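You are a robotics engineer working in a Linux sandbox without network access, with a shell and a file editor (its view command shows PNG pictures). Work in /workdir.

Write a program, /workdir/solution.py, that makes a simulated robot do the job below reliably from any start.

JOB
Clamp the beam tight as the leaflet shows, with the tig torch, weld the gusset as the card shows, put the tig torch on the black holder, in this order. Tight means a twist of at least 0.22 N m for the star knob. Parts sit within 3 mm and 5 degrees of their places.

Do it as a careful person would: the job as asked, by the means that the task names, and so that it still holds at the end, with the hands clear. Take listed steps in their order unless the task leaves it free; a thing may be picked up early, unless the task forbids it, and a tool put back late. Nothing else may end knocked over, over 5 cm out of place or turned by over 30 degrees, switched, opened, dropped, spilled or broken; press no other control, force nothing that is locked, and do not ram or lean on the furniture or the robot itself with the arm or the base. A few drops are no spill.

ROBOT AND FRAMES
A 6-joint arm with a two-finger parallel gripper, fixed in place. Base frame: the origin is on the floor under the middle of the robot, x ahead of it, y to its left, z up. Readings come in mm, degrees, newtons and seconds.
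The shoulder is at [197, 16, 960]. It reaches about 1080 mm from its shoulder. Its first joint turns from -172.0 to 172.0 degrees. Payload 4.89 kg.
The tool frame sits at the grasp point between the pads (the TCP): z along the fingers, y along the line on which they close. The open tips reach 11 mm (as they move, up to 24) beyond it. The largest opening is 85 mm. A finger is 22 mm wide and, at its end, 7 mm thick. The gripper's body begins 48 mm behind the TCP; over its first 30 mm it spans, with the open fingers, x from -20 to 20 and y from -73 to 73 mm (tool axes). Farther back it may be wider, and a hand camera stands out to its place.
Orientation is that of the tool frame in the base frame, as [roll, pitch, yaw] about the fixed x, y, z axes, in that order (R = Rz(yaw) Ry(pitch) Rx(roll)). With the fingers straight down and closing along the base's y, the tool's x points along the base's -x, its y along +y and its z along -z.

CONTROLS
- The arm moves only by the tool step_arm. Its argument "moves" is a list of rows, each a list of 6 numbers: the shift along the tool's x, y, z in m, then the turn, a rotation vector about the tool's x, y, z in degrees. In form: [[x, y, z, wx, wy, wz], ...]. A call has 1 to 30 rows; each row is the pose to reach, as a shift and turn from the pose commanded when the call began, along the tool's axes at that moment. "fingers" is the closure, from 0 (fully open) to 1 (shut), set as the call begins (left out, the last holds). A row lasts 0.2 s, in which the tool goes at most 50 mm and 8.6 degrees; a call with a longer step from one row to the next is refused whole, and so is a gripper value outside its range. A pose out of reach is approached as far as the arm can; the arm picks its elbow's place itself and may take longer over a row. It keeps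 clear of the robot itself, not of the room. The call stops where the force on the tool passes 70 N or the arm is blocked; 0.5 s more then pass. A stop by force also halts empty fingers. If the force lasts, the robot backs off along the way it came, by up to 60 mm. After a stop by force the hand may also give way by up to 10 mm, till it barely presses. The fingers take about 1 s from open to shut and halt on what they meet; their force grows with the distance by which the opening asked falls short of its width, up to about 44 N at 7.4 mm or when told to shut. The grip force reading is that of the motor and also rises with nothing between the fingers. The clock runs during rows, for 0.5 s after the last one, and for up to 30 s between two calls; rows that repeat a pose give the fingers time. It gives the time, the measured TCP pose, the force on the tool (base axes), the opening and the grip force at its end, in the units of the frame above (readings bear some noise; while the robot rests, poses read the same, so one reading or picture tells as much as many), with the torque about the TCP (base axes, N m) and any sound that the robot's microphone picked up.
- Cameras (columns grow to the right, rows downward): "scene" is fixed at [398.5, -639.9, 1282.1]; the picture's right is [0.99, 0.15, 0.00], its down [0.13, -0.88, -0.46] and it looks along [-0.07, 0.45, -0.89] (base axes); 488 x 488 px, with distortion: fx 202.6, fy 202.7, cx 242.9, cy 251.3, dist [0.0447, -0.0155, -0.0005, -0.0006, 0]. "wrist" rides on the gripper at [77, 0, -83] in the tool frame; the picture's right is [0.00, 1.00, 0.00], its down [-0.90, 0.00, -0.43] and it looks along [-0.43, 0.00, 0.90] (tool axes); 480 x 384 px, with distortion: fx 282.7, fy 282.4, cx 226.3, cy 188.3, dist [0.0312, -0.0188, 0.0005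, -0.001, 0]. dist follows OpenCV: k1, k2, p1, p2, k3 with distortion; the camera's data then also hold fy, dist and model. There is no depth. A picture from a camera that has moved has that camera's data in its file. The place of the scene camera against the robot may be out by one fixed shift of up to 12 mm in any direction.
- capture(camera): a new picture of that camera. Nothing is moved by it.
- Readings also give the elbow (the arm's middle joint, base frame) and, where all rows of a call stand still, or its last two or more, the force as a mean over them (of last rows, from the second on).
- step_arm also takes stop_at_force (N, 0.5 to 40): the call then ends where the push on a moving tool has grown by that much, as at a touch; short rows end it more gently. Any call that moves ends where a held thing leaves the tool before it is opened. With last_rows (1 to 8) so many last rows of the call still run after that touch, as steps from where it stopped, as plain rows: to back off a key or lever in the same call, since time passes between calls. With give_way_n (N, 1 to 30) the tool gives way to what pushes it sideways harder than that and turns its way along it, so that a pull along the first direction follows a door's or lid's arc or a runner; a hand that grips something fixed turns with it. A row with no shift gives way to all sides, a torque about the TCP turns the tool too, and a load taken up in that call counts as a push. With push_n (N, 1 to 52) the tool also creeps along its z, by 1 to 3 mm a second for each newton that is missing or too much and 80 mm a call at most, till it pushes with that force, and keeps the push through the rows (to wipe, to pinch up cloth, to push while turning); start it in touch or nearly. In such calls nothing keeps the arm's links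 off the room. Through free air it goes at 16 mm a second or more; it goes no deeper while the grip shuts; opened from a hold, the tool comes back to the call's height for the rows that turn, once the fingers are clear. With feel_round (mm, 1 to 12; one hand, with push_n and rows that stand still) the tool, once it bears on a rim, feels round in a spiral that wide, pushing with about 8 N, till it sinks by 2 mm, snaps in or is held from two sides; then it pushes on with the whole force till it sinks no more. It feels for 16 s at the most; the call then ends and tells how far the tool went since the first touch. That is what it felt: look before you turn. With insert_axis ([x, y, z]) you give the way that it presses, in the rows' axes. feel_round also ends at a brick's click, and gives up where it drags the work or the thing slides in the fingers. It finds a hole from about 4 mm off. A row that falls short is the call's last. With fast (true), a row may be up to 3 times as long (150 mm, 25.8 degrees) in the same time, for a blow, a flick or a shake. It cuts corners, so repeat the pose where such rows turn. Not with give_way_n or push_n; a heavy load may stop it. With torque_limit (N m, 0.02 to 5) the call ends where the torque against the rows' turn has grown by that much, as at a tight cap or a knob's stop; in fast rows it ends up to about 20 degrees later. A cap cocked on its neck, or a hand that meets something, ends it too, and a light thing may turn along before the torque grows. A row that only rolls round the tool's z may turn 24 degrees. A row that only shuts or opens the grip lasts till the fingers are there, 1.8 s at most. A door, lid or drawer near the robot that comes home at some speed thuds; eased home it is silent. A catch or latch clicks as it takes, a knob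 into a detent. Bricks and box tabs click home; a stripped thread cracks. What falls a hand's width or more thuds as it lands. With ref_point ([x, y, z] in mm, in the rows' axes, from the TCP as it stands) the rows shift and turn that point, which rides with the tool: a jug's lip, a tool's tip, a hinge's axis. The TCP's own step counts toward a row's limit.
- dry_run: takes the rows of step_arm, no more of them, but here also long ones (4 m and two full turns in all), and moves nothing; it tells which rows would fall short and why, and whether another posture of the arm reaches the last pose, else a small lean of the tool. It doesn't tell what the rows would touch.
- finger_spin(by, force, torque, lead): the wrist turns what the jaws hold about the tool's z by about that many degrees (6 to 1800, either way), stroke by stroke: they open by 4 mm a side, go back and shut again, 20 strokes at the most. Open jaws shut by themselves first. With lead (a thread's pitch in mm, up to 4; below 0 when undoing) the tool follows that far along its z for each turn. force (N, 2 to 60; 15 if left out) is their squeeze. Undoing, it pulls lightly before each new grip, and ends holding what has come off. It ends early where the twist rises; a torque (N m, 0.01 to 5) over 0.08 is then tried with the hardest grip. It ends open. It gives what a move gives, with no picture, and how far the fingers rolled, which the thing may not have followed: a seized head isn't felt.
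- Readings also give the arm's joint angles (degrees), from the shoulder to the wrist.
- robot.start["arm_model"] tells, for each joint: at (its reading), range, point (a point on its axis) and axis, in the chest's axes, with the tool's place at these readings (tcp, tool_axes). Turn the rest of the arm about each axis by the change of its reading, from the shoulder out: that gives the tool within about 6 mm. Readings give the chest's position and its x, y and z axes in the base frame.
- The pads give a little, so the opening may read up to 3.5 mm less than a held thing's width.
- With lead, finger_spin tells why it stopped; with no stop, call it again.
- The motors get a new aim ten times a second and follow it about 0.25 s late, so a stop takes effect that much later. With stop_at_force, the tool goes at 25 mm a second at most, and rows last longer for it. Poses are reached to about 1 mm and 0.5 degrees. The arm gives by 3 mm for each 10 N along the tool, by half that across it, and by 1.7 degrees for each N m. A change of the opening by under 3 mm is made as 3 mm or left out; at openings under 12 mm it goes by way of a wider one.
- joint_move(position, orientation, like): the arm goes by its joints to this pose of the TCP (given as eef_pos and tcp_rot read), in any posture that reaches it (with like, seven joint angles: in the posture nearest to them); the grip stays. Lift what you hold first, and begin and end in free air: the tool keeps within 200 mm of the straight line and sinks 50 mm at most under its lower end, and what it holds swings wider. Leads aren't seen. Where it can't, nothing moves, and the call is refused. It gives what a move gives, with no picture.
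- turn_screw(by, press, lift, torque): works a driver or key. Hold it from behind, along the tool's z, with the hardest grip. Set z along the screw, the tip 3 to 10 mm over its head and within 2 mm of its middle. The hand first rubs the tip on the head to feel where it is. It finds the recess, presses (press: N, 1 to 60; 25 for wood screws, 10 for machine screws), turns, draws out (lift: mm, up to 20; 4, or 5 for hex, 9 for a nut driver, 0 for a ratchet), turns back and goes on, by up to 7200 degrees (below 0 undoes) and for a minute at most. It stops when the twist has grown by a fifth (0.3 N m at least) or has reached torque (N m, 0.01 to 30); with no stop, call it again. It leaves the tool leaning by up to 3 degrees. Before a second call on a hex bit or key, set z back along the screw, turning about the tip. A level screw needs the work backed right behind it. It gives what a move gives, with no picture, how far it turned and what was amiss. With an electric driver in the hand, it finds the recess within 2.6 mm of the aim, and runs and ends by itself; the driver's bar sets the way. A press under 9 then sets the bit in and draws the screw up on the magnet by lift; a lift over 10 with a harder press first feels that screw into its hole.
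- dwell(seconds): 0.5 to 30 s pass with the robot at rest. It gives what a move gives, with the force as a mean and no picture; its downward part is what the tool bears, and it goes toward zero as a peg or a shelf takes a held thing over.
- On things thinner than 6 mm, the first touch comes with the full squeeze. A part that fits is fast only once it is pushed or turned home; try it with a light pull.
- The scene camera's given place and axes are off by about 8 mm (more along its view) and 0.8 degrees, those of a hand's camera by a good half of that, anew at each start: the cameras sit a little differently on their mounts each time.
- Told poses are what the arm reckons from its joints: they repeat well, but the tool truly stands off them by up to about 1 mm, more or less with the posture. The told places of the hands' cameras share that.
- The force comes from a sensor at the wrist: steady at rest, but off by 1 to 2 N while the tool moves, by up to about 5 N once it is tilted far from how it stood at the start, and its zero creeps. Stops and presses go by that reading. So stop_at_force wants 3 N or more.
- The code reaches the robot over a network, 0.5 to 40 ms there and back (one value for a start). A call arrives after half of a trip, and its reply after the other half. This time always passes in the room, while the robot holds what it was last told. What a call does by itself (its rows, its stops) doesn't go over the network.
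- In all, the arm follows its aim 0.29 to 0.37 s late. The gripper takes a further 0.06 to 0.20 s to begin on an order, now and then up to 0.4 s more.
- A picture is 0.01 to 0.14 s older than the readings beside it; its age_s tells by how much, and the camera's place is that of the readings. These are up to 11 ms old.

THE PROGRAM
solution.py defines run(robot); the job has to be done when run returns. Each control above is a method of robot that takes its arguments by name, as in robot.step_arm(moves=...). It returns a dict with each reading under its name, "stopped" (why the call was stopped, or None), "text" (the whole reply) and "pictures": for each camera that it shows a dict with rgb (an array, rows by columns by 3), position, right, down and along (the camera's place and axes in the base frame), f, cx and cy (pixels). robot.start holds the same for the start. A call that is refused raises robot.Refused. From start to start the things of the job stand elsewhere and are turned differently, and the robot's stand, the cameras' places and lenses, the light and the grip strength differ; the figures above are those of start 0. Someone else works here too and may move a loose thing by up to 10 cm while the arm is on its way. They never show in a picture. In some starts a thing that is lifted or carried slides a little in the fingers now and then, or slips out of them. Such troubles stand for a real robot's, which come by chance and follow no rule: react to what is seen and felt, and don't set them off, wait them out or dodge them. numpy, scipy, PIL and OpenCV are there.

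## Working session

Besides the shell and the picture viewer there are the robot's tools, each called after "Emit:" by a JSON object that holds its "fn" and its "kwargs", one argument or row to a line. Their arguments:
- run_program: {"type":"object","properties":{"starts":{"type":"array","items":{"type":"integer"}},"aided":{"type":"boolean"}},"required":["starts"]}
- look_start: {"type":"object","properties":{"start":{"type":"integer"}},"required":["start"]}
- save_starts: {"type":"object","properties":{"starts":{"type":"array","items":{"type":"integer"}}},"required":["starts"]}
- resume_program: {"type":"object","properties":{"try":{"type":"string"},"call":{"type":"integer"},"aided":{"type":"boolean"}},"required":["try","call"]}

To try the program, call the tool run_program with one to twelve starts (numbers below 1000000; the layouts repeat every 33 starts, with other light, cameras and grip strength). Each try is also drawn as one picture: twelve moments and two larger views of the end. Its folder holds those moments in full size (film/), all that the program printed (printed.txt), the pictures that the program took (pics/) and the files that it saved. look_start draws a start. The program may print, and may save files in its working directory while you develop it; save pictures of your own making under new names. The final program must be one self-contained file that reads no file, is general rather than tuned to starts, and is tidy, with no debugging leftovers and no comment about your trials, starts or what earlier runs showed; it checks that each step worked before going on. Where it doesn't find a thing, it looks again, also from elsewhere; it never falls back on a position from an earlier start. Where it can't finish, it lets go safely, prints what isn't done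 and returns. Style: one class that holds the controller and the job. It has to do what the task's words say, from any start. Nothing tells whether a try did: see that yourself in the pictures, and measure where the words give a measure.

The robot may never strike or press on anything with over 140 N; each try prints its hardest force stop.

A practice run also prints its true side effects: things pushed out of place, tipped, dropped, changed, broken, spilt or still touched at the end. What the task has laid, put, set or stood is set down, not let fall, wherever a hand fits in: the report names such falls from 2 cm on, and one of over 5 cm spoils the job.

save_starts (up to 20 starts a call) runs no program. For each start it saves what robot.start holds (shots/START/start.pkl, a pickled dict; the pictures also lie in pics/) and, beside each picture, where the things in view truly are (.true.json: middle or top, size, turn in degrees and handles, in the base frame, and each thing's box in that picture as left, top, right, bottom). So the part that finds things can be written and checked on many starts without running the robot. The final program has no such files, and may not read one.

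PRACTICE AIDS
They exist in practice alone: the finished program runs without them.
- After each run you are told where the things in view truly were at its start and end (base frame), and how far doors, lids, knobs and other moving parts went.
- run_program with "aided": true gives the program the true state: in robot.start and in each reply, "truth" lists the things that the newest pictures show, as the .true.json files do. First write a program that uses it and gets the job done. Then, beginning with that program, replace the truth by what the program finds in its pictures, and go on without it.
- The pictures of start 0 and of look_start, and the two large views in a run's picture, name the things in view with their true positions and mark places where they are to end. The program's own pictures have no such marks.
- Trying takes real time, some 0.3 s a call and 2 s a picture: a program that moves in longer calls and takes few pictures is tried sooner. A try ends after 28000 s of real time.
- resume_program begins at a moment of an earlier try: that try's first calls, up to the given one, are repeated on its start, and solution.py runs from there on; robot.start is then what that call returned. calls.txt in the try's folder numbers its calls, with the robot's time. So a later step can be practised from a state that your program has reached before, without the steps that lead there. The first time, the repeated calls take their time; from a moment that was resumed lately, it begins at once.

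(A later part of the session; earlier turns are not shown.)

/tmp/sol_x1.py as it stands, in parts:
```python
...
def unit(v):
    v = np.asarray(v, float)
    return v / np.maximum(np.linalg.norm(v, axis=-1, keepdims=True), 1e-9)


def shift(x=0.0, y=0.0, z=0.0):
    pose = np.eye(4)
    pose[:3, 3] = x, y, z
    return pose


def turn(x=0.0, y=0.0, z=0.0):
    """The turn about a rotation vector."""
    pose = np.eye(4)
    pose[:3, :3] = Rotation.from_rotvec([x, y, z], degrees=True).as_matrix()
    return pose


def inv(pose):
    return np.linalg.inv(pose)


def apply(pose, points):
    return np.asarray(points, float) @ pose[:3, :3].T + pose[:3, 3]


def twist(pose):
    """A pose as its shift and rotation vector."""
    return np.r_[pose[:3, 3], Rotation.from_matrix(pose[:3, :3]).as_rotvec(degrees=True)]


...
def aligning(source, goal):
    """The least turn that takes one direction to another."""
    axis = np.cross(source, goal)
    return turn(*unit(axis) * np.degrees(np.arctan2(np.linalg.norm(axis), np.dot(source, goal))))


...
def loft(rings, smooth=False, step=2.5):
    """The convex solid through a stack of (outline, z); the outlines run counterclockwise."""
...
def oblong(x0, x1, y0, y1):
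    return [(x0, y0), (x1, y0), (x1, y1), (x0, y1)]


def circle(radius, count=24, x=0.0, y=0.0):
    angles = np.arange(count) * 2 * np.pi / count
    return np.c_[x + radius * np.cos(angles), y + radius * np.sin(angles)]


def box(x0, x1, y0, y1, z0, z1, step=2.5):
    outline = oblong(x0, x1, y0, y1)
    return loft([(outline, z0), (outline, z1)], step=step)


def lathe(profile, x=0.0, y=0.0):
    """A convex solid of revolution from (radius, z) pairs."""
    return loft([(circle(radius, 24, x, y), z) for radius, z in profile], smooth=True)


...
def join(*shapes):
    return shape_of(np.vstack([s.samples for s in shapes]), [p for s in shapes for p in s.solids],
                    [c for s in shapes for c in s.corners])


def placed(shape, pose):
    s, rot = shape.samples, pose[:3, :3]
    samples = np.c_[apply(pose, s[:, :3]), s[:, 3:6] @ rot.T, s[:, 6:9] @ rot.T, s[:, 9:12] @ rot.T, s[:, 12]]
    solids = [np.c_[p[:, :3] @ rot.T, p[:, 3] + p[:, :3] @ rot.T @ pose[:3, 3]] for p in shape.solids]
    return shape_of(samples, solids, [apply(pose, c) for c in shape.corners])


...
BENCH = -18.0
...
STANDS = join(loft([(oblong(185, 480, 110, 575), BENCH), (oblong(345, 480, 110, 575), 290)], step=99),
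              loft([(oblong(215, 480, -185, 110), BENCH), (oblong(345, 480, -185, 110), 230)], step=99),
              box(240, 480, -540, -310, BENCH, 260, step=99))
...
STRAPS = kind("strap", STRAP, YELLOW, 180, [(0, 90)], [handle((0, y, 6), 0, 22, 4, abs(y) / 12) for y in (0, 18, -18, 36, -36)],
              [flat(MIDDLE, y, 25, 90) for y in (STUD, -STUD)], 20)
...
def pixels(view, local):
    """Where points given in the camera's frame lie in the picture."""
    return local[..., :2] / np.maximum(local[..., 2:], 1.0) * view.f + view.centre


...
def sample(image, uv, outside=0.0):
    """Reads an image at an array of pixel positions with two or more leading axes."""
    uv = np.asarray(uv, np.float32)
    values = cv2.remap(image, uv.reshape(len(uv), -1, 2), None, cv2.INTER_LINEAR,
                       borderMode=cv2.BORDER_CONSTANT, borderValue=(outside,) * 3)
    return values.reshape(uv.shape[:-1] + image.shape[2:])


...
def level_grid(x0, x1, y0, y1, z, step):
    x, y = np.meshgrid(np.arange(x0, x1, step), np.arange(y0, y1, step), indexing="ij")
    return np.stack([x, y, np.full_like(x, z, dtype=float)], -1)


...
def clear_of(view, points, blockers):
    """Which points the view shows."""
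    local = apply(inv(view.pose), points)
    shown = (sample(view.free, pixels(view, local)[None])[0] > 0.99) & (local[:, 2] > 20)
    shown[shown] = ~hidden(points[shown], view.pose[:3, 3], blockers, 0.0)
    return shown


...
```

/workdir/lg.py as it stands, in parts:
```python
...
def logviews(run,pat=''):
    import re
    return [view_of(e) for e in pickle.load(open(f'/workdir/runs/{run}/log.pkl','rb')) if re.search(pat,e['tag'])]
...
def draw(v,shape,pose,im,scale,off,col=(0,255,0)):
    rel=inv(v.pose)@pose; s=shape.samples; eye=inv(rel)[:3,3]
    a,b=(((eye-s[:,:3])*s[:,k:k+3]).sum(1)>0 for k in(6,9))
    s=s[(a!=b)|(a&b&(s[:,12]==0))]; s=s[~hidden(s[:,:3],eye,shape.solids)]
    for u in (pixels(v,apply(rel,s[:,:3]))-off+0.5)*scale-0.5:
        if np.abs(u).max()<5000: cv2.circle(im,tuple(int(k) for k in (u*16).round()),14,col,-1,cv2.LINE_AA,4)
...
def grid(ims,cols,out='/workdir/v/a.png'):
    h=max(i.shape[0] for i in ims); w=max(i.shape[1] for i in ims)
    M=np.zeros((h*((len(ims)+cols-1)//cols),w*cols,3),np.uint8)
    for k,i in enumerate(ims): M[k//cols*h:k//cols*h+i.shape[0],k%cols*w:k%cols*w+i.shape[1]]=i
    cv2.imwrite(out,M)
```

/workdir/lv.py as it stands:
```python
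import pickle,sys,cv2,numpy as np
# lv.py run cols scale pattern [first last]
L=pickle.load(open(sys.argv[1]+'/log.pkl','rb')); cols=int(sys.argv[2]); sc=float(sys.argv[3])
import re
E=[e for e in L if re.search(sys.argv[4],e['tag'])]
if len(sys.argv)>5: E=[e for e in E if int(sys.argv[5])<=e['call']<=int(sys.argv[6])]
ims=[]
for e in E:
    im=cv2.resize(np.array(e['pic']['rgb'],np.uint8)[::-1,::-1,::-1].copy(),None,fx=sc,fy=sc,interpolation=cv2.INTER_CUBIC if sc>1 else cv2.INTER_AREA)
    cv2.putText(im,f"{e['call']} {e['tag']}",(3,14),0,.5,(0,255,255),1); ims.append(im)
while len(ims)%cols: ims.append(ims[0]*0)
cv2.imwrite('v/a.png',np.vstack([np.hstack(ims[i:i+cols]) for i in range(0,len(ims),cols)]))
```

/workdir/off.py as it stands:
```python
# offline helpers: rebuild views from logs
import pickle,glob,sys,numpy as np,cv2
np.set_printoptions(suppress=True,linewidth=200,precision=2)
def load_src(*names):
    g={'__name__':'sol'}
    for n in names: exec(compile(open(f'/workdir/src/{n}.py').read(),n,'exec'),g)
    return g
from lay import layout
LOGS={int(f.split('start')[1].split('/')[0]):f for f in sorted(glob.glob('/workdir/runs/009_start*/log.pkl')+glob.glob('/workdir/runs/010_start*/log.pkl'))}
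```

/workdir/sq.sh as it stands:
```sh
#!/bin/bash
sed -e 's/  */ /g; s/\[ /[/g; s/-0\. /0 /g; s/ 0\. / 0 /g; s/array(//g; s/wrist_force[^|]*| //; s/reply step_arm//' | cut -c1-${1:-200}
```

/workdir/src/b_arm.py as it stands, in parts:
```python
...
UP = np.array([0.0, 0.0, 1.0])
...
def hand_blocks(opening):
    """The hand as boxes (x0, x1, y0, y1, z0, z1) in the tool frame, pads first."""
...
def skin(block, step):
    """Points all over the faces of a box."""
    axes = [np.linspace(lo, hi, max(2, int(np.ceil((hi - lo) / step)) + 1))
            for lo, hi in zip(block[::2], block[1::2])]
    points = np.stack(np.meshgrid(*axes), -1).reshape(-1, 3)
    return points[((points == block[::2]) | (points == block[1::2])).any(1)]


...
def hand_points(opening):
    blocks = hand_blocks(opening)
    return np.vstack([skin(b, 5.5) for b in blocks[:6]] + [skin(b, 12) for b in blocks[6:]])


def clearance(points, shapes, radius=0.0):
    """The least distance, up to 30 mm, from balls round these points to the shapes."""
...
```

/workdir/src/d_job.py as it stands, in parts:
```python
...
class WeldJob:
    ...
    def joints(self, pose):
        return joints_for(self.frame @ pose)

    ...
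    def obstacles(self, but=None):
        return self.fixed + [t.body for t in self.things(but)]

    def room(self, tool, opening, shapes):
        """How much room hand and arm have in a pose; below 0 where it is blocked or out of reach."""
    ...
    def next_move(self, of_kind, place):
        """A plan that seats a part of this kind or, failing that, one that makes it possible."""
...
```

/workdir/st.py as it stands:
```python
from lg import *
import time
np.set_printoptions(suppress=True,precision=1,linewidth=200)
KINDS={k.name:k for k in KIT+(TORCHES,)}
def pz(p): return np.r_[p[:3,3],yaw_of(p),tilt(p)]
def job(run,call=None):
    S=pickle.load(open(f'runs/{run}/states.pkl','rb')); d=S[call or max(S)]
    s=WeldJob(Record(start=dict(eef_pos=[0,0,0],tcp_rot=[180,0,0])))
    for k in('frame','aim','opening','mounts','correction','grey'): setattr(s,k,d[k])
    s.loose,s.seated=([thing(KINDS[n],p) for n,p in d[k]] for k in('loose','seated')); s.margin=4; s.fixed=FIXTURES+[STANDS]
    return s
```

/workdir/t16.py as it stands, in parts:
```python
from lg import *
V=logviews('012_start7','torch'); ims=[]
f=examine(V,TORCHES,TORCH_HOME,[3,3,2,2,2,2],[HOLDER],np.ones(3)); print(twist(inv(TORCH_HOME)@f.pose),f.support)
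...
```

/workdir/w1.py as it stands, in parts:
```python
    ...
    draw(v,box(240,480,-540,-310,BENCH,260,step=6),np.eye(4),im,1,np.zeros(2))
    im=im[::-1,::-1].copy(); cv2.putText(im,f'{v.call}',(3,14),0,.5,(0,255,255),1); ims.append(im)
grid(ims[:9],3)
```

View /workdir/v/a.png

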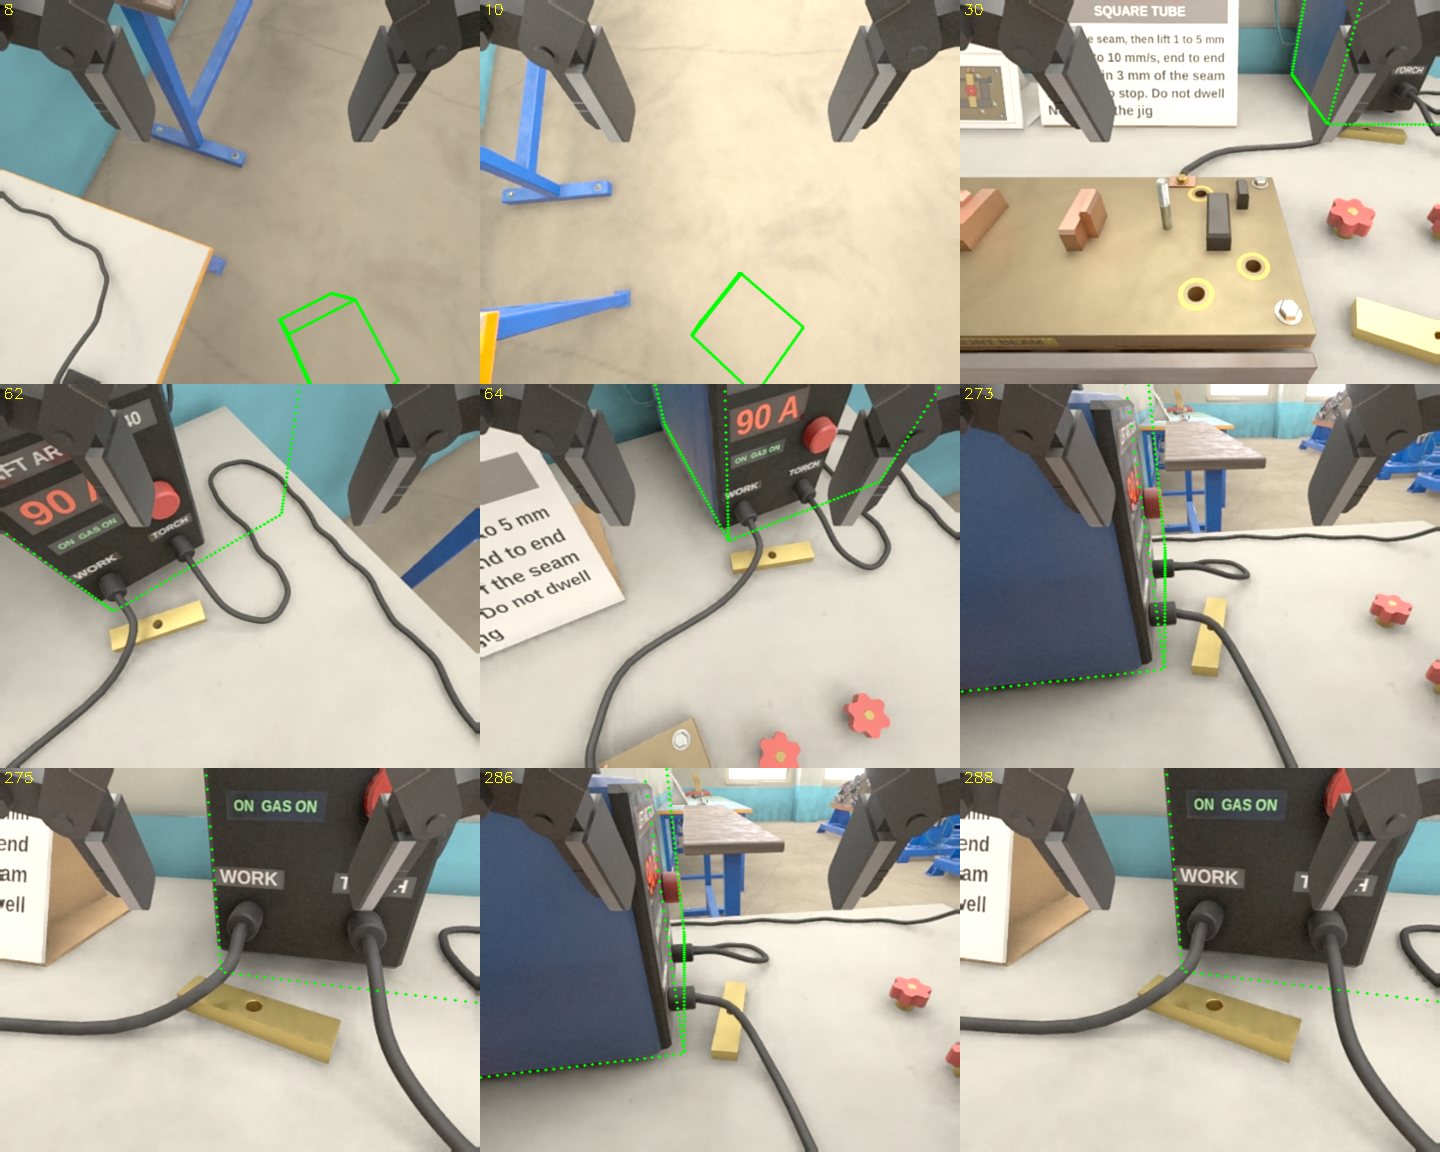

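```bash
cd /workdir && export OMP_NUM_THREADS=1 && sed -n '279,282p;327,336p' runs/022_start18/calls.txt | cut -c1-400; cat > w2.py <<'E'
from st import *
from scipy.spatial.transform import Rotation as Ro
j=job('022_start18',270)
print(twist(j.frame))
for pos,rot in (([854.4,292.8,934.8],[-169.7,-41.7,-50.4]),([850.9,289.1,898.4],[-176.1,-40.4,-46.6]),([852.4,298.0,927.2],[-169.4,-41.7,-50.2])):
    T=shift(*pos); T[:3,:3]=Ro.from_euler('xyz',rot,degrees=True).as_matrix(); T=inv(j.frame)@T
    P=apply(T,hand_points(85)); print(T.round(2),P.min(0),P.max(0),j.room(T,85,j.obstacles()),j.joints(T))
    for b in hand_blocks(85)[6:]:
        Q=apply(T,skin(b,12)); print('   ',np.round(b),Q[Q[:,0].argmax()])
E
python3 w2.py
```

```text
279 531.0 s capture
280 531.9 s step_arm
281 534.2 s step_arm
282 535.5 s step_arm
327 685.8 s capture
328 704.1 s step_arm
329 706.5 s step_arm
330 707.5 s step_arm
331 712.6 s step_arm
332 713.6 s step_arm
333 718.9 s step_arm
334 719.9 s step_arm
335 720.8 s step_arm
336 722.8 s step_arm
[495.2 354.2 757.8   0.    0.   45. ]
[[  -0.1   -1.     0.1  210.7]
 [  -0.7   -0.    -0.7 -297.3]
 [   0.7   -0.1   -0.7  177. ]
 [   0.     0.     0.     1. ]] [ 123.3 -319.5  155.3] [ 285.4 -150.3  336.7] -1.356376785695943 [  20.3   48.    69.1  144.7  124.  -121.8]
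    [-16.  16.  42.  78. -52. -28.] [ 166.5 -268.1  180.9]
    [-16.  16. -78. -42. -52. -28.] [ 285.4 -265.   196.9]
    [ -20.   20.  -75.   75. -100.  -46.] [ 281.1 -250.   207.2]
    [ -39   39  -39   39 -175 -104] [ 239.9 -197.8  232.7]
    [ -59  -30  -21   21 -126  -86] [ 225.6 -195.4  203.7]
    [  39   63  -10   10 -130 -104] [ 205.7 -256.5  280.7]
    [  61  101  -22   22 -120  -80] [ 218.9 -288.6  279.3]
[[  -0.    -1.     0.1  205.6]
 [  -0.8   -0.    -0.7 -297.5]
 [   0.7   -0.1   -0.8  140.6]
 [   0.     0.     0.     1. ]] [ 125.3 -322.9  122.9] [ 281.9 -153.7  300.9] -1.894822876665387 [  20.3   50.6   67.8  140.9  124.6 -121.6]
    [-16.  16.  42.  78. -52. -28.] [ 162.1 -268.1  149. ]
    [-16.  16. -78. -42. -52. -28.] [ 281.9 -266.1  155.2]
    [ -20.   20.  -75.   75. -100.  -46.] [ 278.6 -251.5  166.1]
    [ -39   39  -39   39 -175 -104] [ 240.1 -199.7  196.4]
    [ -59  -30  -21   21 -126  -86] [ 223.5 -196.5  168.8]
    [  39   63  -10   10 -130 -104] [ 209.6 -259.6  245.4]
    [  61  101  -22   22 -120  -80] [ 222.3 -291.7  242.1]
[[  -0.1   -1.     0.1  212.9]
 [  -0.7   -0.    -0.7 -292.2]
 [   0.7   -0.1   -0.7  169.4]
 [   0.     0.     0.     1. ]] [ 124.9 -314.6  147.6] [ 287.3 -145.1  329.1] 4.034493379185221 [  20.7   48.4   69.5  145.8  123.9 -121.8]
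    [-16.  16.  42.  78. -52. -28.] [ 168.5 -263.3  173.1]
    [-16.  16. -78. -42. -52. -28.] [ 287.3 -259.4  189.6]
    [ -20.   20.  -75.   75. -100.  -46.] [ 282.9 -244.4  199.8]
    [ -39   39  -39   39 -175 -104] [ 241.3 -192.5  225.1]
    [ -59  -30  -21   21 -126  -86] [ 227.  -190.2  196.1]
    [  39   63  -10   10 -130 -104] [ 207.3 -251.4  273. ]
    [  61  101  -22   22 -120  -80] [ 220.7 -283.4  271.7]
```

```bash
cd /workdir && export OMP_NUM_THREADS=1 && cat > w3.py <<'E'
from lg import *
import sys
np.set_printoptions(suppress=True,precision=1,linewidth=200)
V={v.call:v for v in logviews('022_start18')}
W=join(box(250,480,-430,-312,BENCH,190,step=4),placed(lathe([(17,0),(17,18)]),shift(250,-405,95)@turn(y=-90)),*(placed(lathe([(10,0),(10,18)]),shift(250,y,17)@turn(y=-90)) for y in(-335,-405)))
ims=[]
for c in (62,64,273,275):
    v=V[c]; sc=1.6
    im=(np.clip(v.image*0.8,0,1)**0.5*255).astype(np.uint8)[...,::-1].copy(); im=cv2.resize(im,None,fx=sc,fy=sc,interpolation=cv2.INTER_CUBIC)
    draw(v,W,np.eye(4),im,sc,np.zeros(2))
    im=im[::-1,::-1].copy(); cv2.putText(im,f'{v.call}',(3,14),0,.5,(0,255,255),1); ims.append(im)
grid(ims,2)
E
python3 w3.py
```

```text
(no output)
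```

View /workdir/v/a.png

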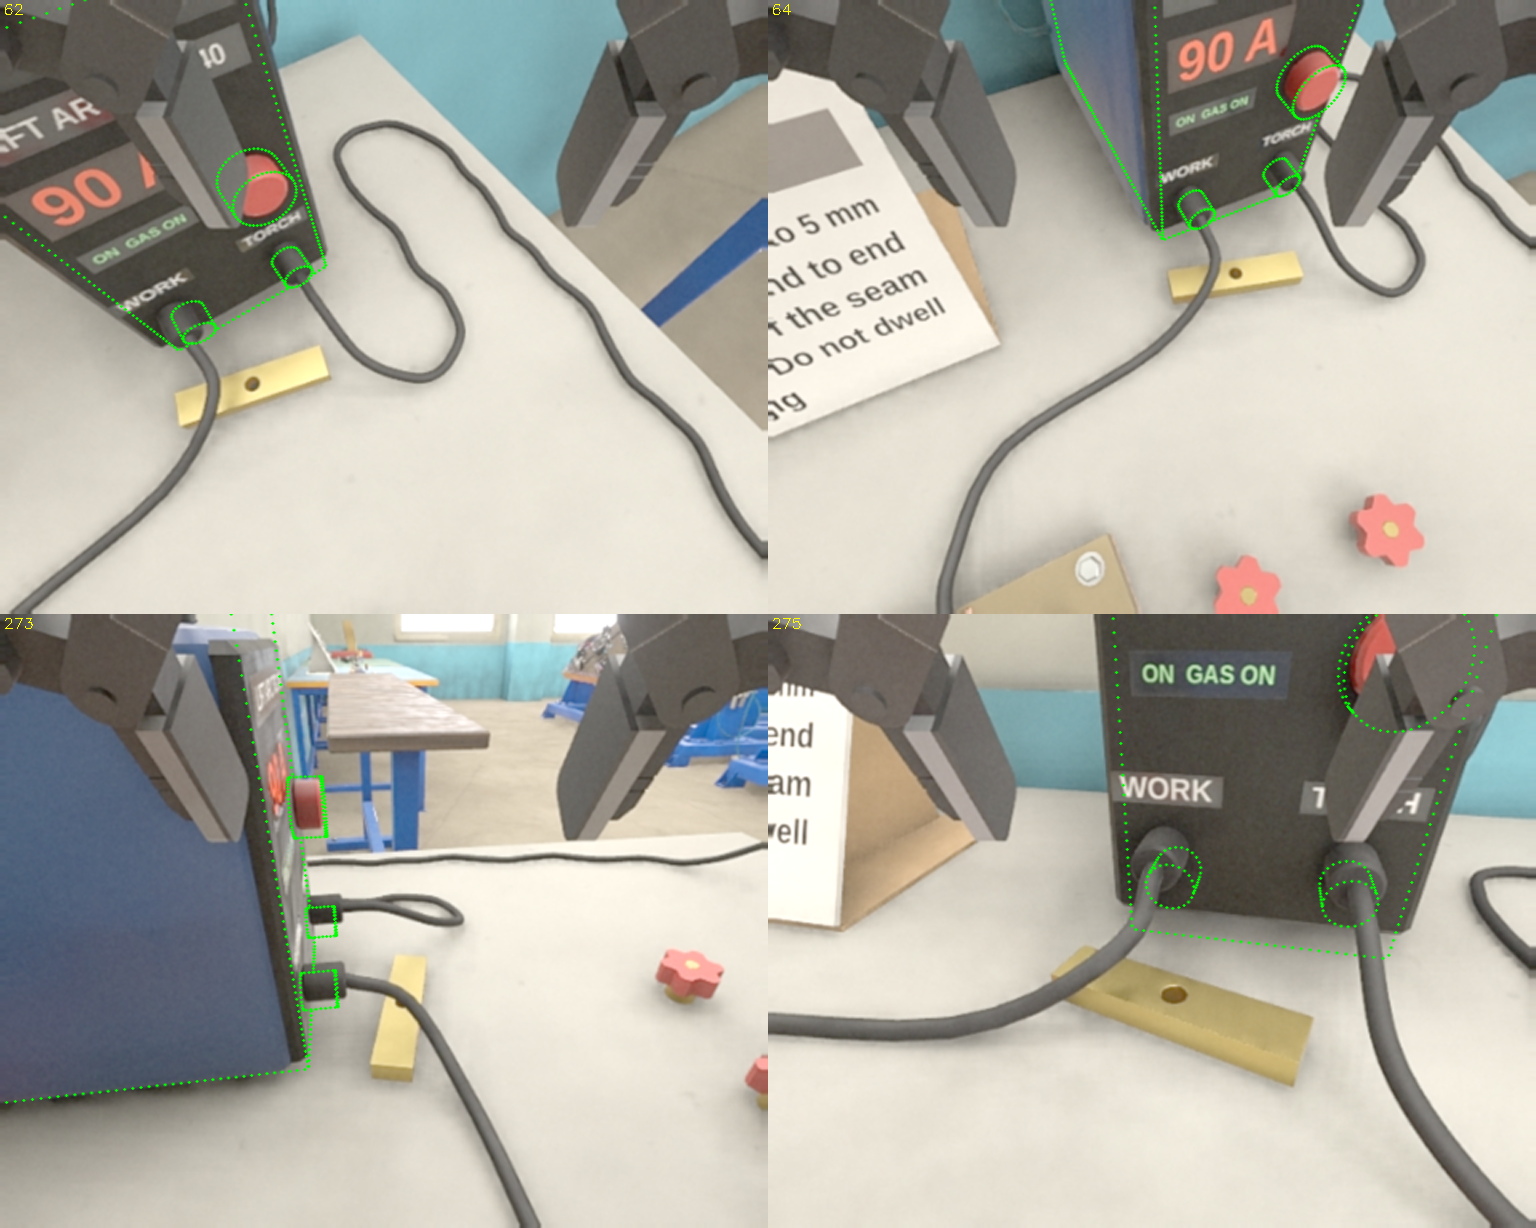

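```bash
cd /workdir && export OMP_NUM_THREADS=1 && cat > w4.py <<'E'
from st import *
import glob,os
W=join(box(250,480,-437,-305,BENCH+8,180,step=4),placed(lathe([(15,0),(15,17)]),shift(250,-408,95)@turn(y=-90)),*(placed(lathe([(10,0),(10,22)]),shift(250,y,23)@turn(y=-90)) for y in(-332,-408)))
j=job('022_start18',270)
p=j.next_move(STRAPS,STRAPS.places[0]); T=shift(z=8.8)@p.grip.tool; print(T.round(2),p.opening)
for b in hand_blocks(p.opening):
    Q=apply(T,skin(b,3)); print(np.round(b),Q.min(0),Q.max(0),round(clearance(Q,[W]),1),round(clearance(Q,[STANDS]),1))
ims=[]
for r in ['022_start2','022_start22','022_start24','022_start31','022_start4','019_start1','012_start7','011_start5','013_start9']:
    V=logviews(r,'survey|loc')
    P=np.array([[250,-305,0.],[250,-437,0],[250,-370,100]])
    v=max(V,key=lambda v:clear_of(v,P,()).sum()-np.linalg.norm(v.pose[:3,3]-P[2])/1e4)
    im=(np.clip(v.image*0.8,0,1)**0.5*255).astype(np.uint8)[...,::-1].copy()
    draw(v,W,np.eye(4),im,1,np.zeros(2)); draw(v,join(loft([(oblong(185, 480, 110, 575), BENCH), (oblong(345, 480, 110, 575), 290)], step=6),loft([(oblong(215, 480, -185, 110), BENCH), (oblong(345, 480, -185, 110), 230)], step=6)),np.eye(4),im,1,np.zeros(2),(255,0,255))
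    im=im[::-1,::-1].copy(); cv2.putText(im,f'{r} {v.call}',(3,14),0,.5,(0,255,255),1); ims.append(im)
grid(ims,3)
E
python3 w4.py
```

```text
[[   0.5    0.7    0.5  188.8]
 [   0.5   -0.7    0.5 -349.6]
 [   0.6    0.    -0.8   18.3]
 [   0.     0.     0.     1. ]] 52.10511776651529
[-11.  11.  26.  34. -18.  20.] [ 193.4 -387.3   -4.4] [ 227.8 -352.7   38.8] 14.6 12.2
[-11.  11. -34. -26. -18.  20.] [ 151.1 -345.3   -4.4] [ 185.5 -310.7   38.8] 30.0 30.0
[ -9.   9.  34.  36. -18.  16.] [ 199.8 -387.9   -0.1] [ 226.7 -360.9   37.6] 18.6 13.3
[ -9.   9. -36. -34. -18.  16.] [ 150.4 -339.    -0.1] [ 177.2 -311.9   37.6] 30.0 30.0
[ -9.   9.  36.  40. -18.   9.] [ 201.6 -390.8    5.3] [ 226.3 -365.8   37.6] 16.0 13.7
[ -9.   9. -40. -36. -18.   9.] [ 147.5 -337.2    5.3] [ 172.3 -312.3   37.6] 30.0 30.0
[-16.  16.  26.  61. -42. -18.] [ 179.9 -420.3   21.5] [ 232.8 -367.3   60.4] 3.0 7.2
[-16.  16. -61. -26. -42. -18.] [ 118.  -359.    21.5] [ 171.  -306.    60.4] 30.0 30.0
[ -20   20  -75   75 -100  -45] [  79.5 -459.    39.9] [ 232.5 -306.5  107.7] 7.0 7.5
[ -39   39  -39   39 -175 -104] [  60.9 -478.2   72.9] [ 190.5 -348.4  177.4] 30.0 30.0
[ -59  -30  -21   21 -126  -86] [  85.1 -454.    46.2] [ 148.6 -390.4   95.5] 30.0 30.0
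[  39   63  -10   10 -130 -104] [ 143.9 -394.8  123. ] [ 182.8 -355.8  158.3] 30.0 30.0
[  61  101  -22   22 -120  -80] [ 151.8 -386.7  118.8] [ 222.7 -315.7  175.1] 27.3 17.3
```

View /workdir/v/a.png

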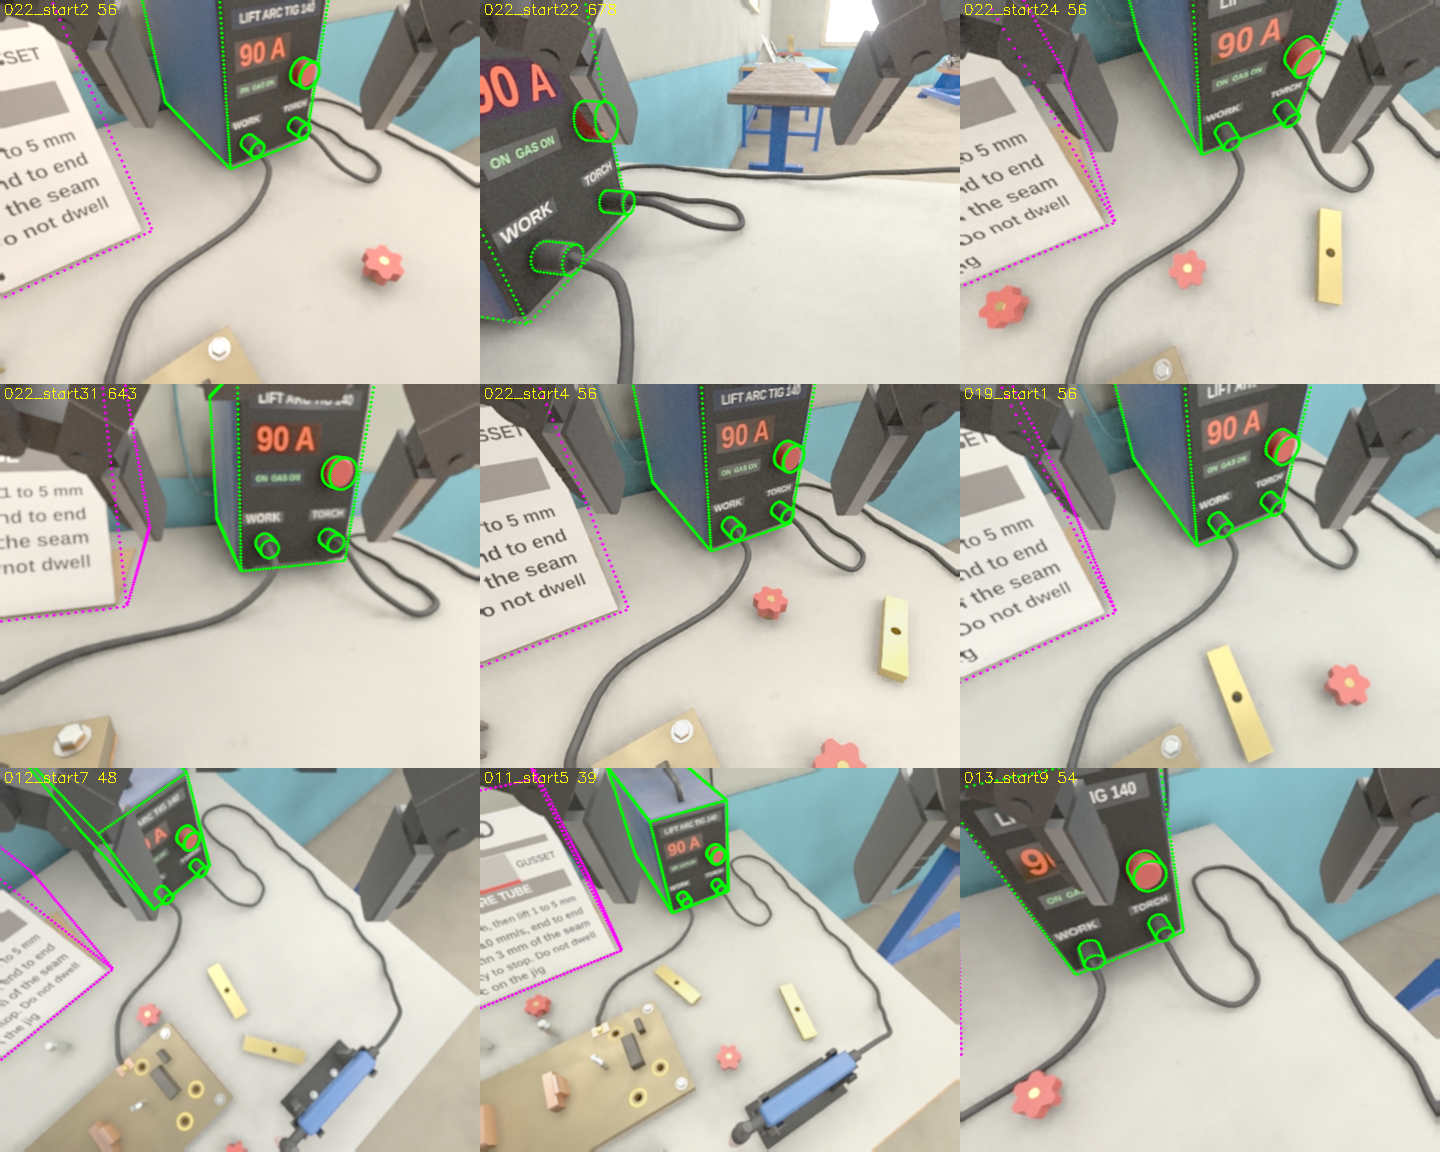

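```bash
cd /workdir && export OMP_NUM_THREADS=1 && grep -n "PUSH" runs/022_start22/dev.txt | head; awk '/PUSH/{f=1} f' runs/022_start22/dev.txt | grep -v '\]  \. ' | ./sq.sh 200 | head -64
```

```text
168:[336 t=576] plan PUSH [-102.6 -266.1  -18.   176.6    0. ] [-111.5 -415.8  -18.   176.6    0. ]
170:[341 t=618] plan PUSH [-102.5 -266.1  -18.   176.6    0. ] [-111.4 -415.9  -18.   176.6    0. ]
[336 t=576] plan PUSH [-102.6 -266.1 -18. 176.6 0 ] [-111.5 -415.8 -18. 176.6 0 ]
[341 t=618] locate strap [-102.6 -266.1 -18. 176.6 0 ] -> close [[-102.5, -266.1, -18. , 176.6, 0 ])] d[0. 0 0. 0 0. -0.] sup 0.81 col 0.89 seen 253
[341 t=618] plan PUSH [-102.5 -266.1 -18. 176.6 0 ] [-111.4 -415.9 -18. 176.6 0 ]
[354 t=683] locate strap [-112.2 -415.6 -18. 176.6 0 ] -> close [[-110.2, -412.9, -18. , 177.3, 0 ])] d[0 0 0 0. 0 0.] sup 0.77 col 0.78 seen 262
[354 t=683] plan strap [-110.2 -412.9 -18. 177.3 0 ] c0.2 lean 0/0 skew 0 open 36/30 0s
[357 t=688] hover strap d[0. -0.3 0 0. 0 -0.1] sup 0.88 col 0.87 seen 113
[359 t=691] felt at [0.7 0 30.4] F [1.8 1.1 4.3] T [-5. 32. -2.]
[365 t=700] locate strap [-110.2 -412.9 -18. 177.3 0 ] -> close [[-110.2, -412.7, -18. , 177.3, 0 ])] d[0.1 -0.1 0 0. 0 0. ] sup 0.79 col 0.79 seen 262
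[365 t=700] take False 84.8
[365 t=700] plan strap [-110.2 -412.7 -18. 177.3 0 ] c0.5 lean 0/0 skew 0 open 36/30 0s
[368 t=707] hover strap d[-0.2 -0.1 0 0. 0 0. ] sup 0.82 col 0.74 seen 114
[370 t=710] felt at [-0.3 -1.9 2.3] F [-0.3 -4.6 2.4] T [11. 14. 25.]
[372 t=712] grasped [-0.3 0.3 0.8 -0.1 0.2 0.2] sup 0.86 w 22.0 true [-0.9 0 0.1] tilt 0/0
[373 t=713] take True 22.0 hold dev [-0.4 0 2.9 0 0. 0 ]
[375 t=720] held [0.1 0 -0.2 0 0.1 0 ] sup 0.91 w 22.0 true [0.3 0.2 0 ] tilt 0/0 
[377 t=726] felt at [0.3 -0.6 3.9] F [0. 0.6 0.9] T [-5. 6. 2.]
[377 t=726] lower True [-0.6 -0.4 -0.1 -0.2 0 -0.2]
[380 t=728] sits strap d[0.1 0.2 0 0. 0 -0.4] sup 0.83 col 0.84 seen 106
[380 t=728] ===== star knob [8.5 -105. ]
[380 t=728] plan star knob [-45.5 -260.1 -18. 26.6 0 ] c0.1 lean 0/0 skew 0 open 49/43 0s
[383 t=734] hover star knob d[0 0 0 0. 0 -0.5] sup 0.63 col 0.85 seen 102
[387 t=738] grasped [-1.3 0.3 0.8 0 0.5 0.1] sup 0.55 w 35.3 true [0. 0.1 -0.4] tilt 0/0
[388 t=740] take True 35.3 hold dev [-0.2 0 0.3 0 0 0 ]
[390 t=743] held [-0.7 -0.1 0.7 0 1.3 0 ] sup 0.61 w 35.3 true [-0.4 0.4 0.2] tilt 0/0 
[392 t=746] felt at [-0.1 -0.6 11.6] F [0.5 0.1 1.1] T [-3. 15. 1.]
[392 t=746] lower True [-0.6 -0.3 7.6 -0.1 0.1 0.1]
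[393 t=746]  eef_pos: [809.0, -204.9, 836.9] | tcp_rot: [-179.9, 1.1, 179.7] | mean force: [0.1, -0.48, 8.39] | width: 35.3 | the tool went since the first touch: [-0.4, 0.0, -0.1] | stopped in row 3:
[394 t=752] reply finger_spin eef_pos: [810.1, -204.6, 833.2] | tcp_rot: [179.0, -0.5, 0.5] | mean force: [0.62, 0.18, 0.57] | width: 52.0 | fingers rolled: 1080.0 | strokes: 7
[396 t=823] reply finger_spin eef_pos: [810.5, -204.6, 832.6] | tcp_rot: [179.3, 0.0, 1.1] | mean force: [0.72, 0.58, 0.64] | width: 52.0 | fingers rolled: 900.0 | strokes: 6
[398 t=892] reply finger_spin eef_pos: [809.9, -204.7, 830.0] | tcp_rot: [179.9, 0.3, 137.9] | mean force: [0.49, 0.51, 0.27] | width: 52.0 | fingers rolled: 200.0 | strokes: 4 | stopped: the twist at
[398 t=929] TIGHT True h 0.7
[401 t=932] ===== star knob [8.5 105. ]
[401 t=932] plan star knob [27.1 -348.4 -18. 49.1 0 ] c0.3 lean 0/0 skew 0 open 49/43 0s
[404 t=939] hover star knob d[0.5 -0.1 0 0. 0 -0.2] sup 0.67 col 0.86 seen 102
[408 t=944] grasped [0. 0.3 0.9 0.1 -0.1 0 ] sup 0.64 w 35.3 true [0.3 0.2 -0.4] tilt 0/0
[409 t=946] take True 35.3 hold dev [-0.3 0 0.5 0 0 0 ]
[411 t=951] held [-0.7 0 0.1 0 1.8 0 ] sup 0.60 w 35.3 true [0.6 0.3 -0.1] tilt 1/0 
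[413 t=954] felt at [0.3 -0.9 11.3] F [0.7 0 0.8] T [-7. 6. 1.]
[413 t=954] lower True [-1. 0.2 7.3 0 0.1 -0.2]
[414 t=954]  eef_pos: [810.1, 4.8, 836.4] | tcp_rot: [-179.7, -0.9, 59.7] | mean force: [0.91, -1.13, 8.55] | width: 35.3 | the tool went since the first touch: [-0.1, -0.4, -0.4] | stopped in row 3: 
[415 t=964] reply finger_spin eef_pos: [809.3, 5.0, 833.9] | tcp_rot: [-179.0, -0.6, 19.9] | mean force: [0.97, 0.18, 0.25] | width: 52.0 | fingers rolled: 940.0 | strokes: 6
[417 t=1036] reply finger_spin eef_pos: [810.0, 5.0, 831.6] | tcp_rot: [-179.1, -0.2, 20.9] | mean force: [0.46, 0.7, 0.55] | width: 52.0 | fingers rolled: 900.0 | strokes: 6
[419 t=1103] reply finger_spin eef_pos: [810.0, 4.3, 829.2] | tcp_rot: [-179.8, 0.3, 84.2] | mean force: [0.7, 0.7, 0.61] | width: 52.0 | fingers rolled: 303.0 | strokes: 4 | stopped: the twist at the
[419 t=1142] TIGHT True h -0.3
[422 t=1145] ===== weld
[435 t=1167] locate tig torch [-156.5 -312. 60. 0 0. ] -> WIDE [] d[1. -1.2 -0.5 0 0. 0.1] sup 0.21 col 0.45 seen 456
[561 t=1362] survey missing ['tig torch'] [] 357
[688 t=1601] survey missing ['tig torch'] [] 363
[815 t=1834] survey missing ['tig torch'] [] 337
[942 t=2057] survey missing ['tig torch'] [] 298
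[1069 t=2282] survey missing ['tig torch'] [] 341
[1071 t=2313]  eef_pos: [902.2, 414.6, 964.7] | tcp_rot: [179.7, 16.8, 154.8] | width: 84.8 | out of reach, approached as far as the arm can: row 5 (row 5: joint 3 at its end (1 is at the shoulder); s
```

```bash
cd /workdir && export OMP_NUM_THREADS=1 && cat > w5.py <<'E'
from st import *
L=pickle.load(open('runs/022_start22/log.pkl','rb'))
last=None
for e in L:
    for t in e['truth'] or ():
        if t['name']=='tig torch':
            p=apply(inv(e['frame']),t['centre'])
            if last is None or np.abs(p-last).max()>0.7: print(e['call'],e['tag'],p,t.get('yaw'),t.get('tilt'))
            last=p
E
python3 w5.py | head -30
```

```text
2 cal [ 645. -397.  805.] -90.0 0
6 cal [-156.  -300.4   51.1] -90.0 0
26 survey [-156.2 -297.7   46.9] -90.0 0
357 hover strap [-156.2 -294.7   46.9] -91.0 0
363 loc strap [-156.2 -300.7   49.9] -91.0 2
365 loc strap [-156.2 -300.7   46.9] -91.0 0
368 hover strap [-157.2 -295.7   46.9] -90.0 0
372 grasped strap [-139.2 -307.7   75.9] -103.0 28
375 held strap [-126.2 -307.7   37.9] -111.0 56
```

```bash
cd /workdir && export OMP_NUM_THREADS=1 && cat > w6.py <<'E'
from st import *
ims=[]
for r in ['022_start2','022_start24','022_start4','011_start5']:
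    V=logviews(r,'survey|loc|cal')
    V=[v for v in V if v.call>12]
    g=level_grid(-260,380,-600,-330,BENCH+3,1.0)
    tot=np.zeros(g.shape[:2]+(3,)); w=np.zeros(g.shape[:2])+1e-9; best=np.zeros(g.shape[:2])
    for v in V[:40]:
        loc=apply(inv(v.pose),g); uv=pixels(v,loc); d=np.linalg.norm(loc,axis=2); k=sample(v.free,uv)*(loc[...,2]>20)*((v.pose[2,3]+15)/d)**2/d
        m=k>best; tot[m]=sample(v.image,uv)[m]; best=np.maximum(best,k)
    im=(np.clip(tot*0.8,0,1)**0.7*255).astype(np.uint8)[...,::-1].transpose(1,0,2).copy()
    for x in range(-250,380,50):
        cv2.putText(im,str(x),(x+260-10,10),0,.33,(0,0,255),1)
        for y in range(-600,-330,50): cv2.circle(im,(x+260,y+600),1,(0,255,0),-1); cv2.putText(im,str(y),(0,y+604),0,.33,(0,0,255),1)
    ims.append(im)
grid(ims,2)
E
python3 w6.py; python3 lv.py runs/022_start22 3 1 "strap" 345 376; cp v/a.png v/b.png; python3 w6.py
```

```text
(no output)
```

View /workdir/v/a.png

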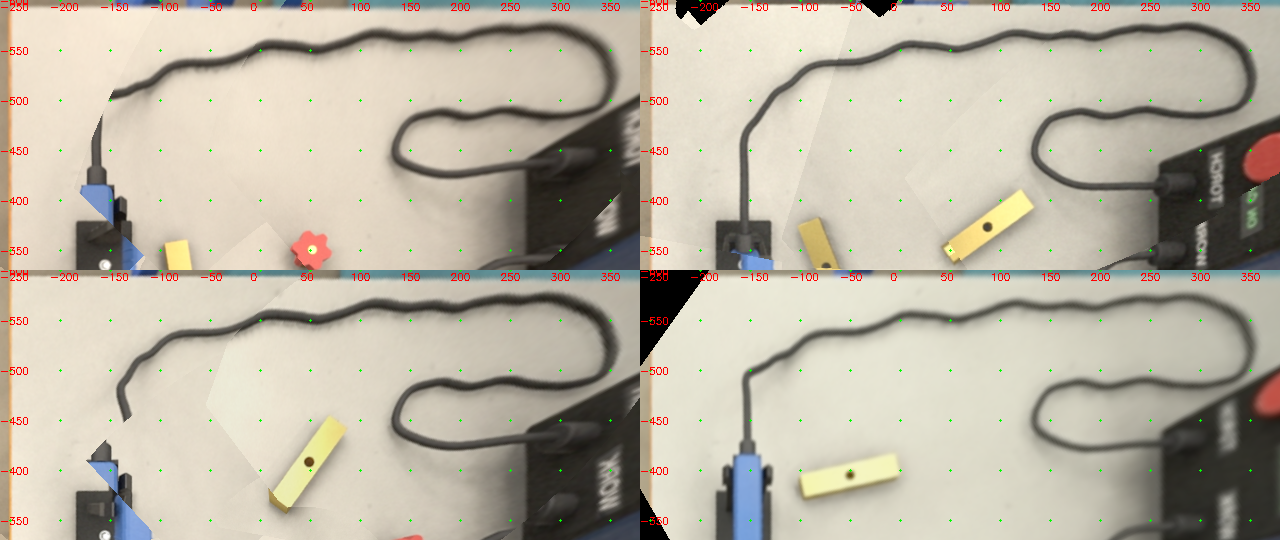

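View /workdir/v/b.png

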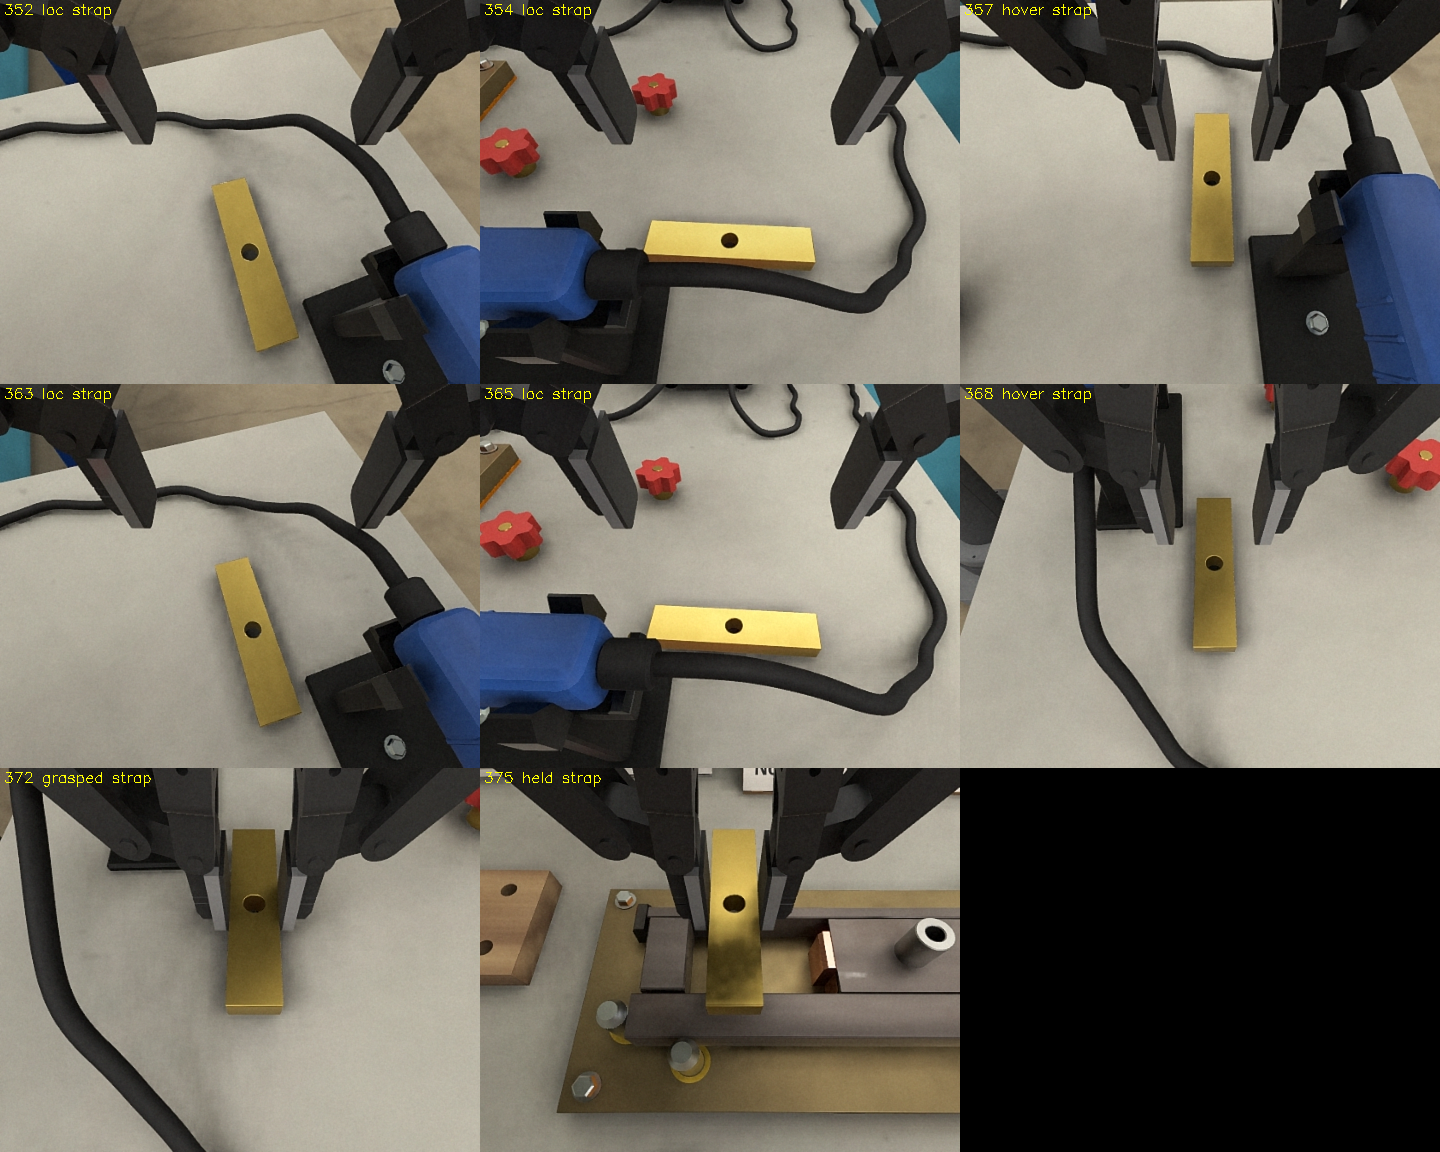

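```bash
cd /workdir && export OMP_NUM_THREADS=1 && cat ed.py; cat > w7.py <<'E'
from st import *
ims=[]
def rod(a,b,r):
    a,b=np.array(a,float),np.array(b,float); L=np.linalg.norm(b-a)
    return placed(box(-r,r,-r,r,-r,L+r,step=5),shift(*a)@aligning(UP,unit(b-a)))
P=[[(-156.5,-400,60),(-156.5,-440,52),(-153,-478,30),(-125,-512,-2),(-85,-539,-15),(10,-555,-15)],[(228,-408,23),(190,-412,15),(150,-428,-8),(134,-452,-15),(155,-485,-15),(250,-487,-15)]]
W=join(*(rod(a,b,6) for p in P for a,b in zip(p,p[1:])))
V={v.call:v for v in logviews('022_start22')}; U={v.call:v for v in logviews('022_start18')}
for v in [V[c] for c in(352,354,357,368)]+[U[c] for c in (62,273)]:
    im=(np.clip(v.image*0.8,0,1)**0.5*255).astype(np.uint8)[...,::-1].copy()
    draw(v,W,np.eye(4),im,1,np.zeros(2))
    im=im[::-1,::-1].copy(); cv2.putText(im,f'{v.call}',(3,14),0,.5,(0,255,255),1); ims.append(im)
grid(ims,3)
E
python3 w7.py; tail -12 runs/022_start4/dev.txt | ./sq.sh 200; grep -n "knob" runs/022_start4/dev.txt | ./sq.sh 160| head
```

```text
def edit(p,*pairs):
    s=open(p).read()
    for pr in pairs:
        if len(pr)==2:
            a,b=pr; assert s.count(a)==1,(a,s.count(a)); s=s.replace(a,b)
        else:
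            a,b,n=pr; assert s.count(a)==1,(a,s.count(a)); i=s.index(a); j=s.index(b,i); s=s[:i]+n+s[j:]
    open(p,'w').write(s)
[331 t=592] hover star knob d[-0.1 -0.6 0 0 0. -0.9] sup 0.63 col 0.89 seen 104
[335 t=596] grasped [0.2 -0.1 1.1 -0.2 0.1 0.1] sup 0.62 w 35.2 true [1.2 0.6 -1.7] tilt 0/0
[336 t=598] take True 35.2 hold dev [0.2 0 0.2 0 0 0 ]
[338 t=601] held [-0.1 0 0. 0 0.8 0 ] sup 0.60 w 35.2 true [0.3 0.8 -0.7] tilt 0/0 
[340 t=604] felt at [0.2 -0.5 11.8] F [-0.1 -0.4 0.9] T [3. -10. 1.]
[340 t=604] lower True [-0.3 -0.5 7.8 -0.2 -0.1 0.1]
[341 t=604]  eef_pos: [808.9, -354.3, 835.7] | tcp_rot: [179.9, 0.1, 0.4] | mean force: [-1.4, 0.72, 8.32] | width: 35.2 | the tool went since the first touch: [0.1, 0.0, 0.0] | stopped in row 3: it s
[342 t=609] reply finger_spin eef_pos: [809.6, -354.2, 833.6] | tcp_rot: [-179.6, 0.6, -9.2] | mean force: [-0.92, -0.23, 0.61] | width: 51.7 | fingers rolled: 910.0 | strokes: 6
[344 t=677] reply finger_spin eef_pos: [810.6, -354.1, 831.7] | tcp_rot: [179.9, 0.2, -8.8] | mean force: [-0.74, 0.06, 0.92] | width: 51.7 | fingers rolled: 900.0 | strokes: 6
[346 t=747] reply finger_spin eef_pos: [809.9, -354.0, 829.7] | tcp_rot: [180.0, 0.3, 141.9] | mean force: [-0.89, -0.18, 0.45] | width: 51.7 | fingers rolled: 381.0 | strokes: 5 | stopped: the twist 
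[346 t=796] TIGHT True h 1.8
[349 t=799] ===== star knob [8.5 105. ]
148:[327 t=582] ===== star knob [8.5 -105. ]
149:[327 t=582] plan star knob [-11.1 -267.8 -18. 49.4 0 ] c0.3 lean 0/0 skew 0 open 49/43 0s
150:[331 t=592] hover star knob d[-0.1 -0.6 0 0 0. -0.9] sup 0.63 col 0.89 seen 104
161:[349 t=799] ===== star knob [8.5 105. ]
```

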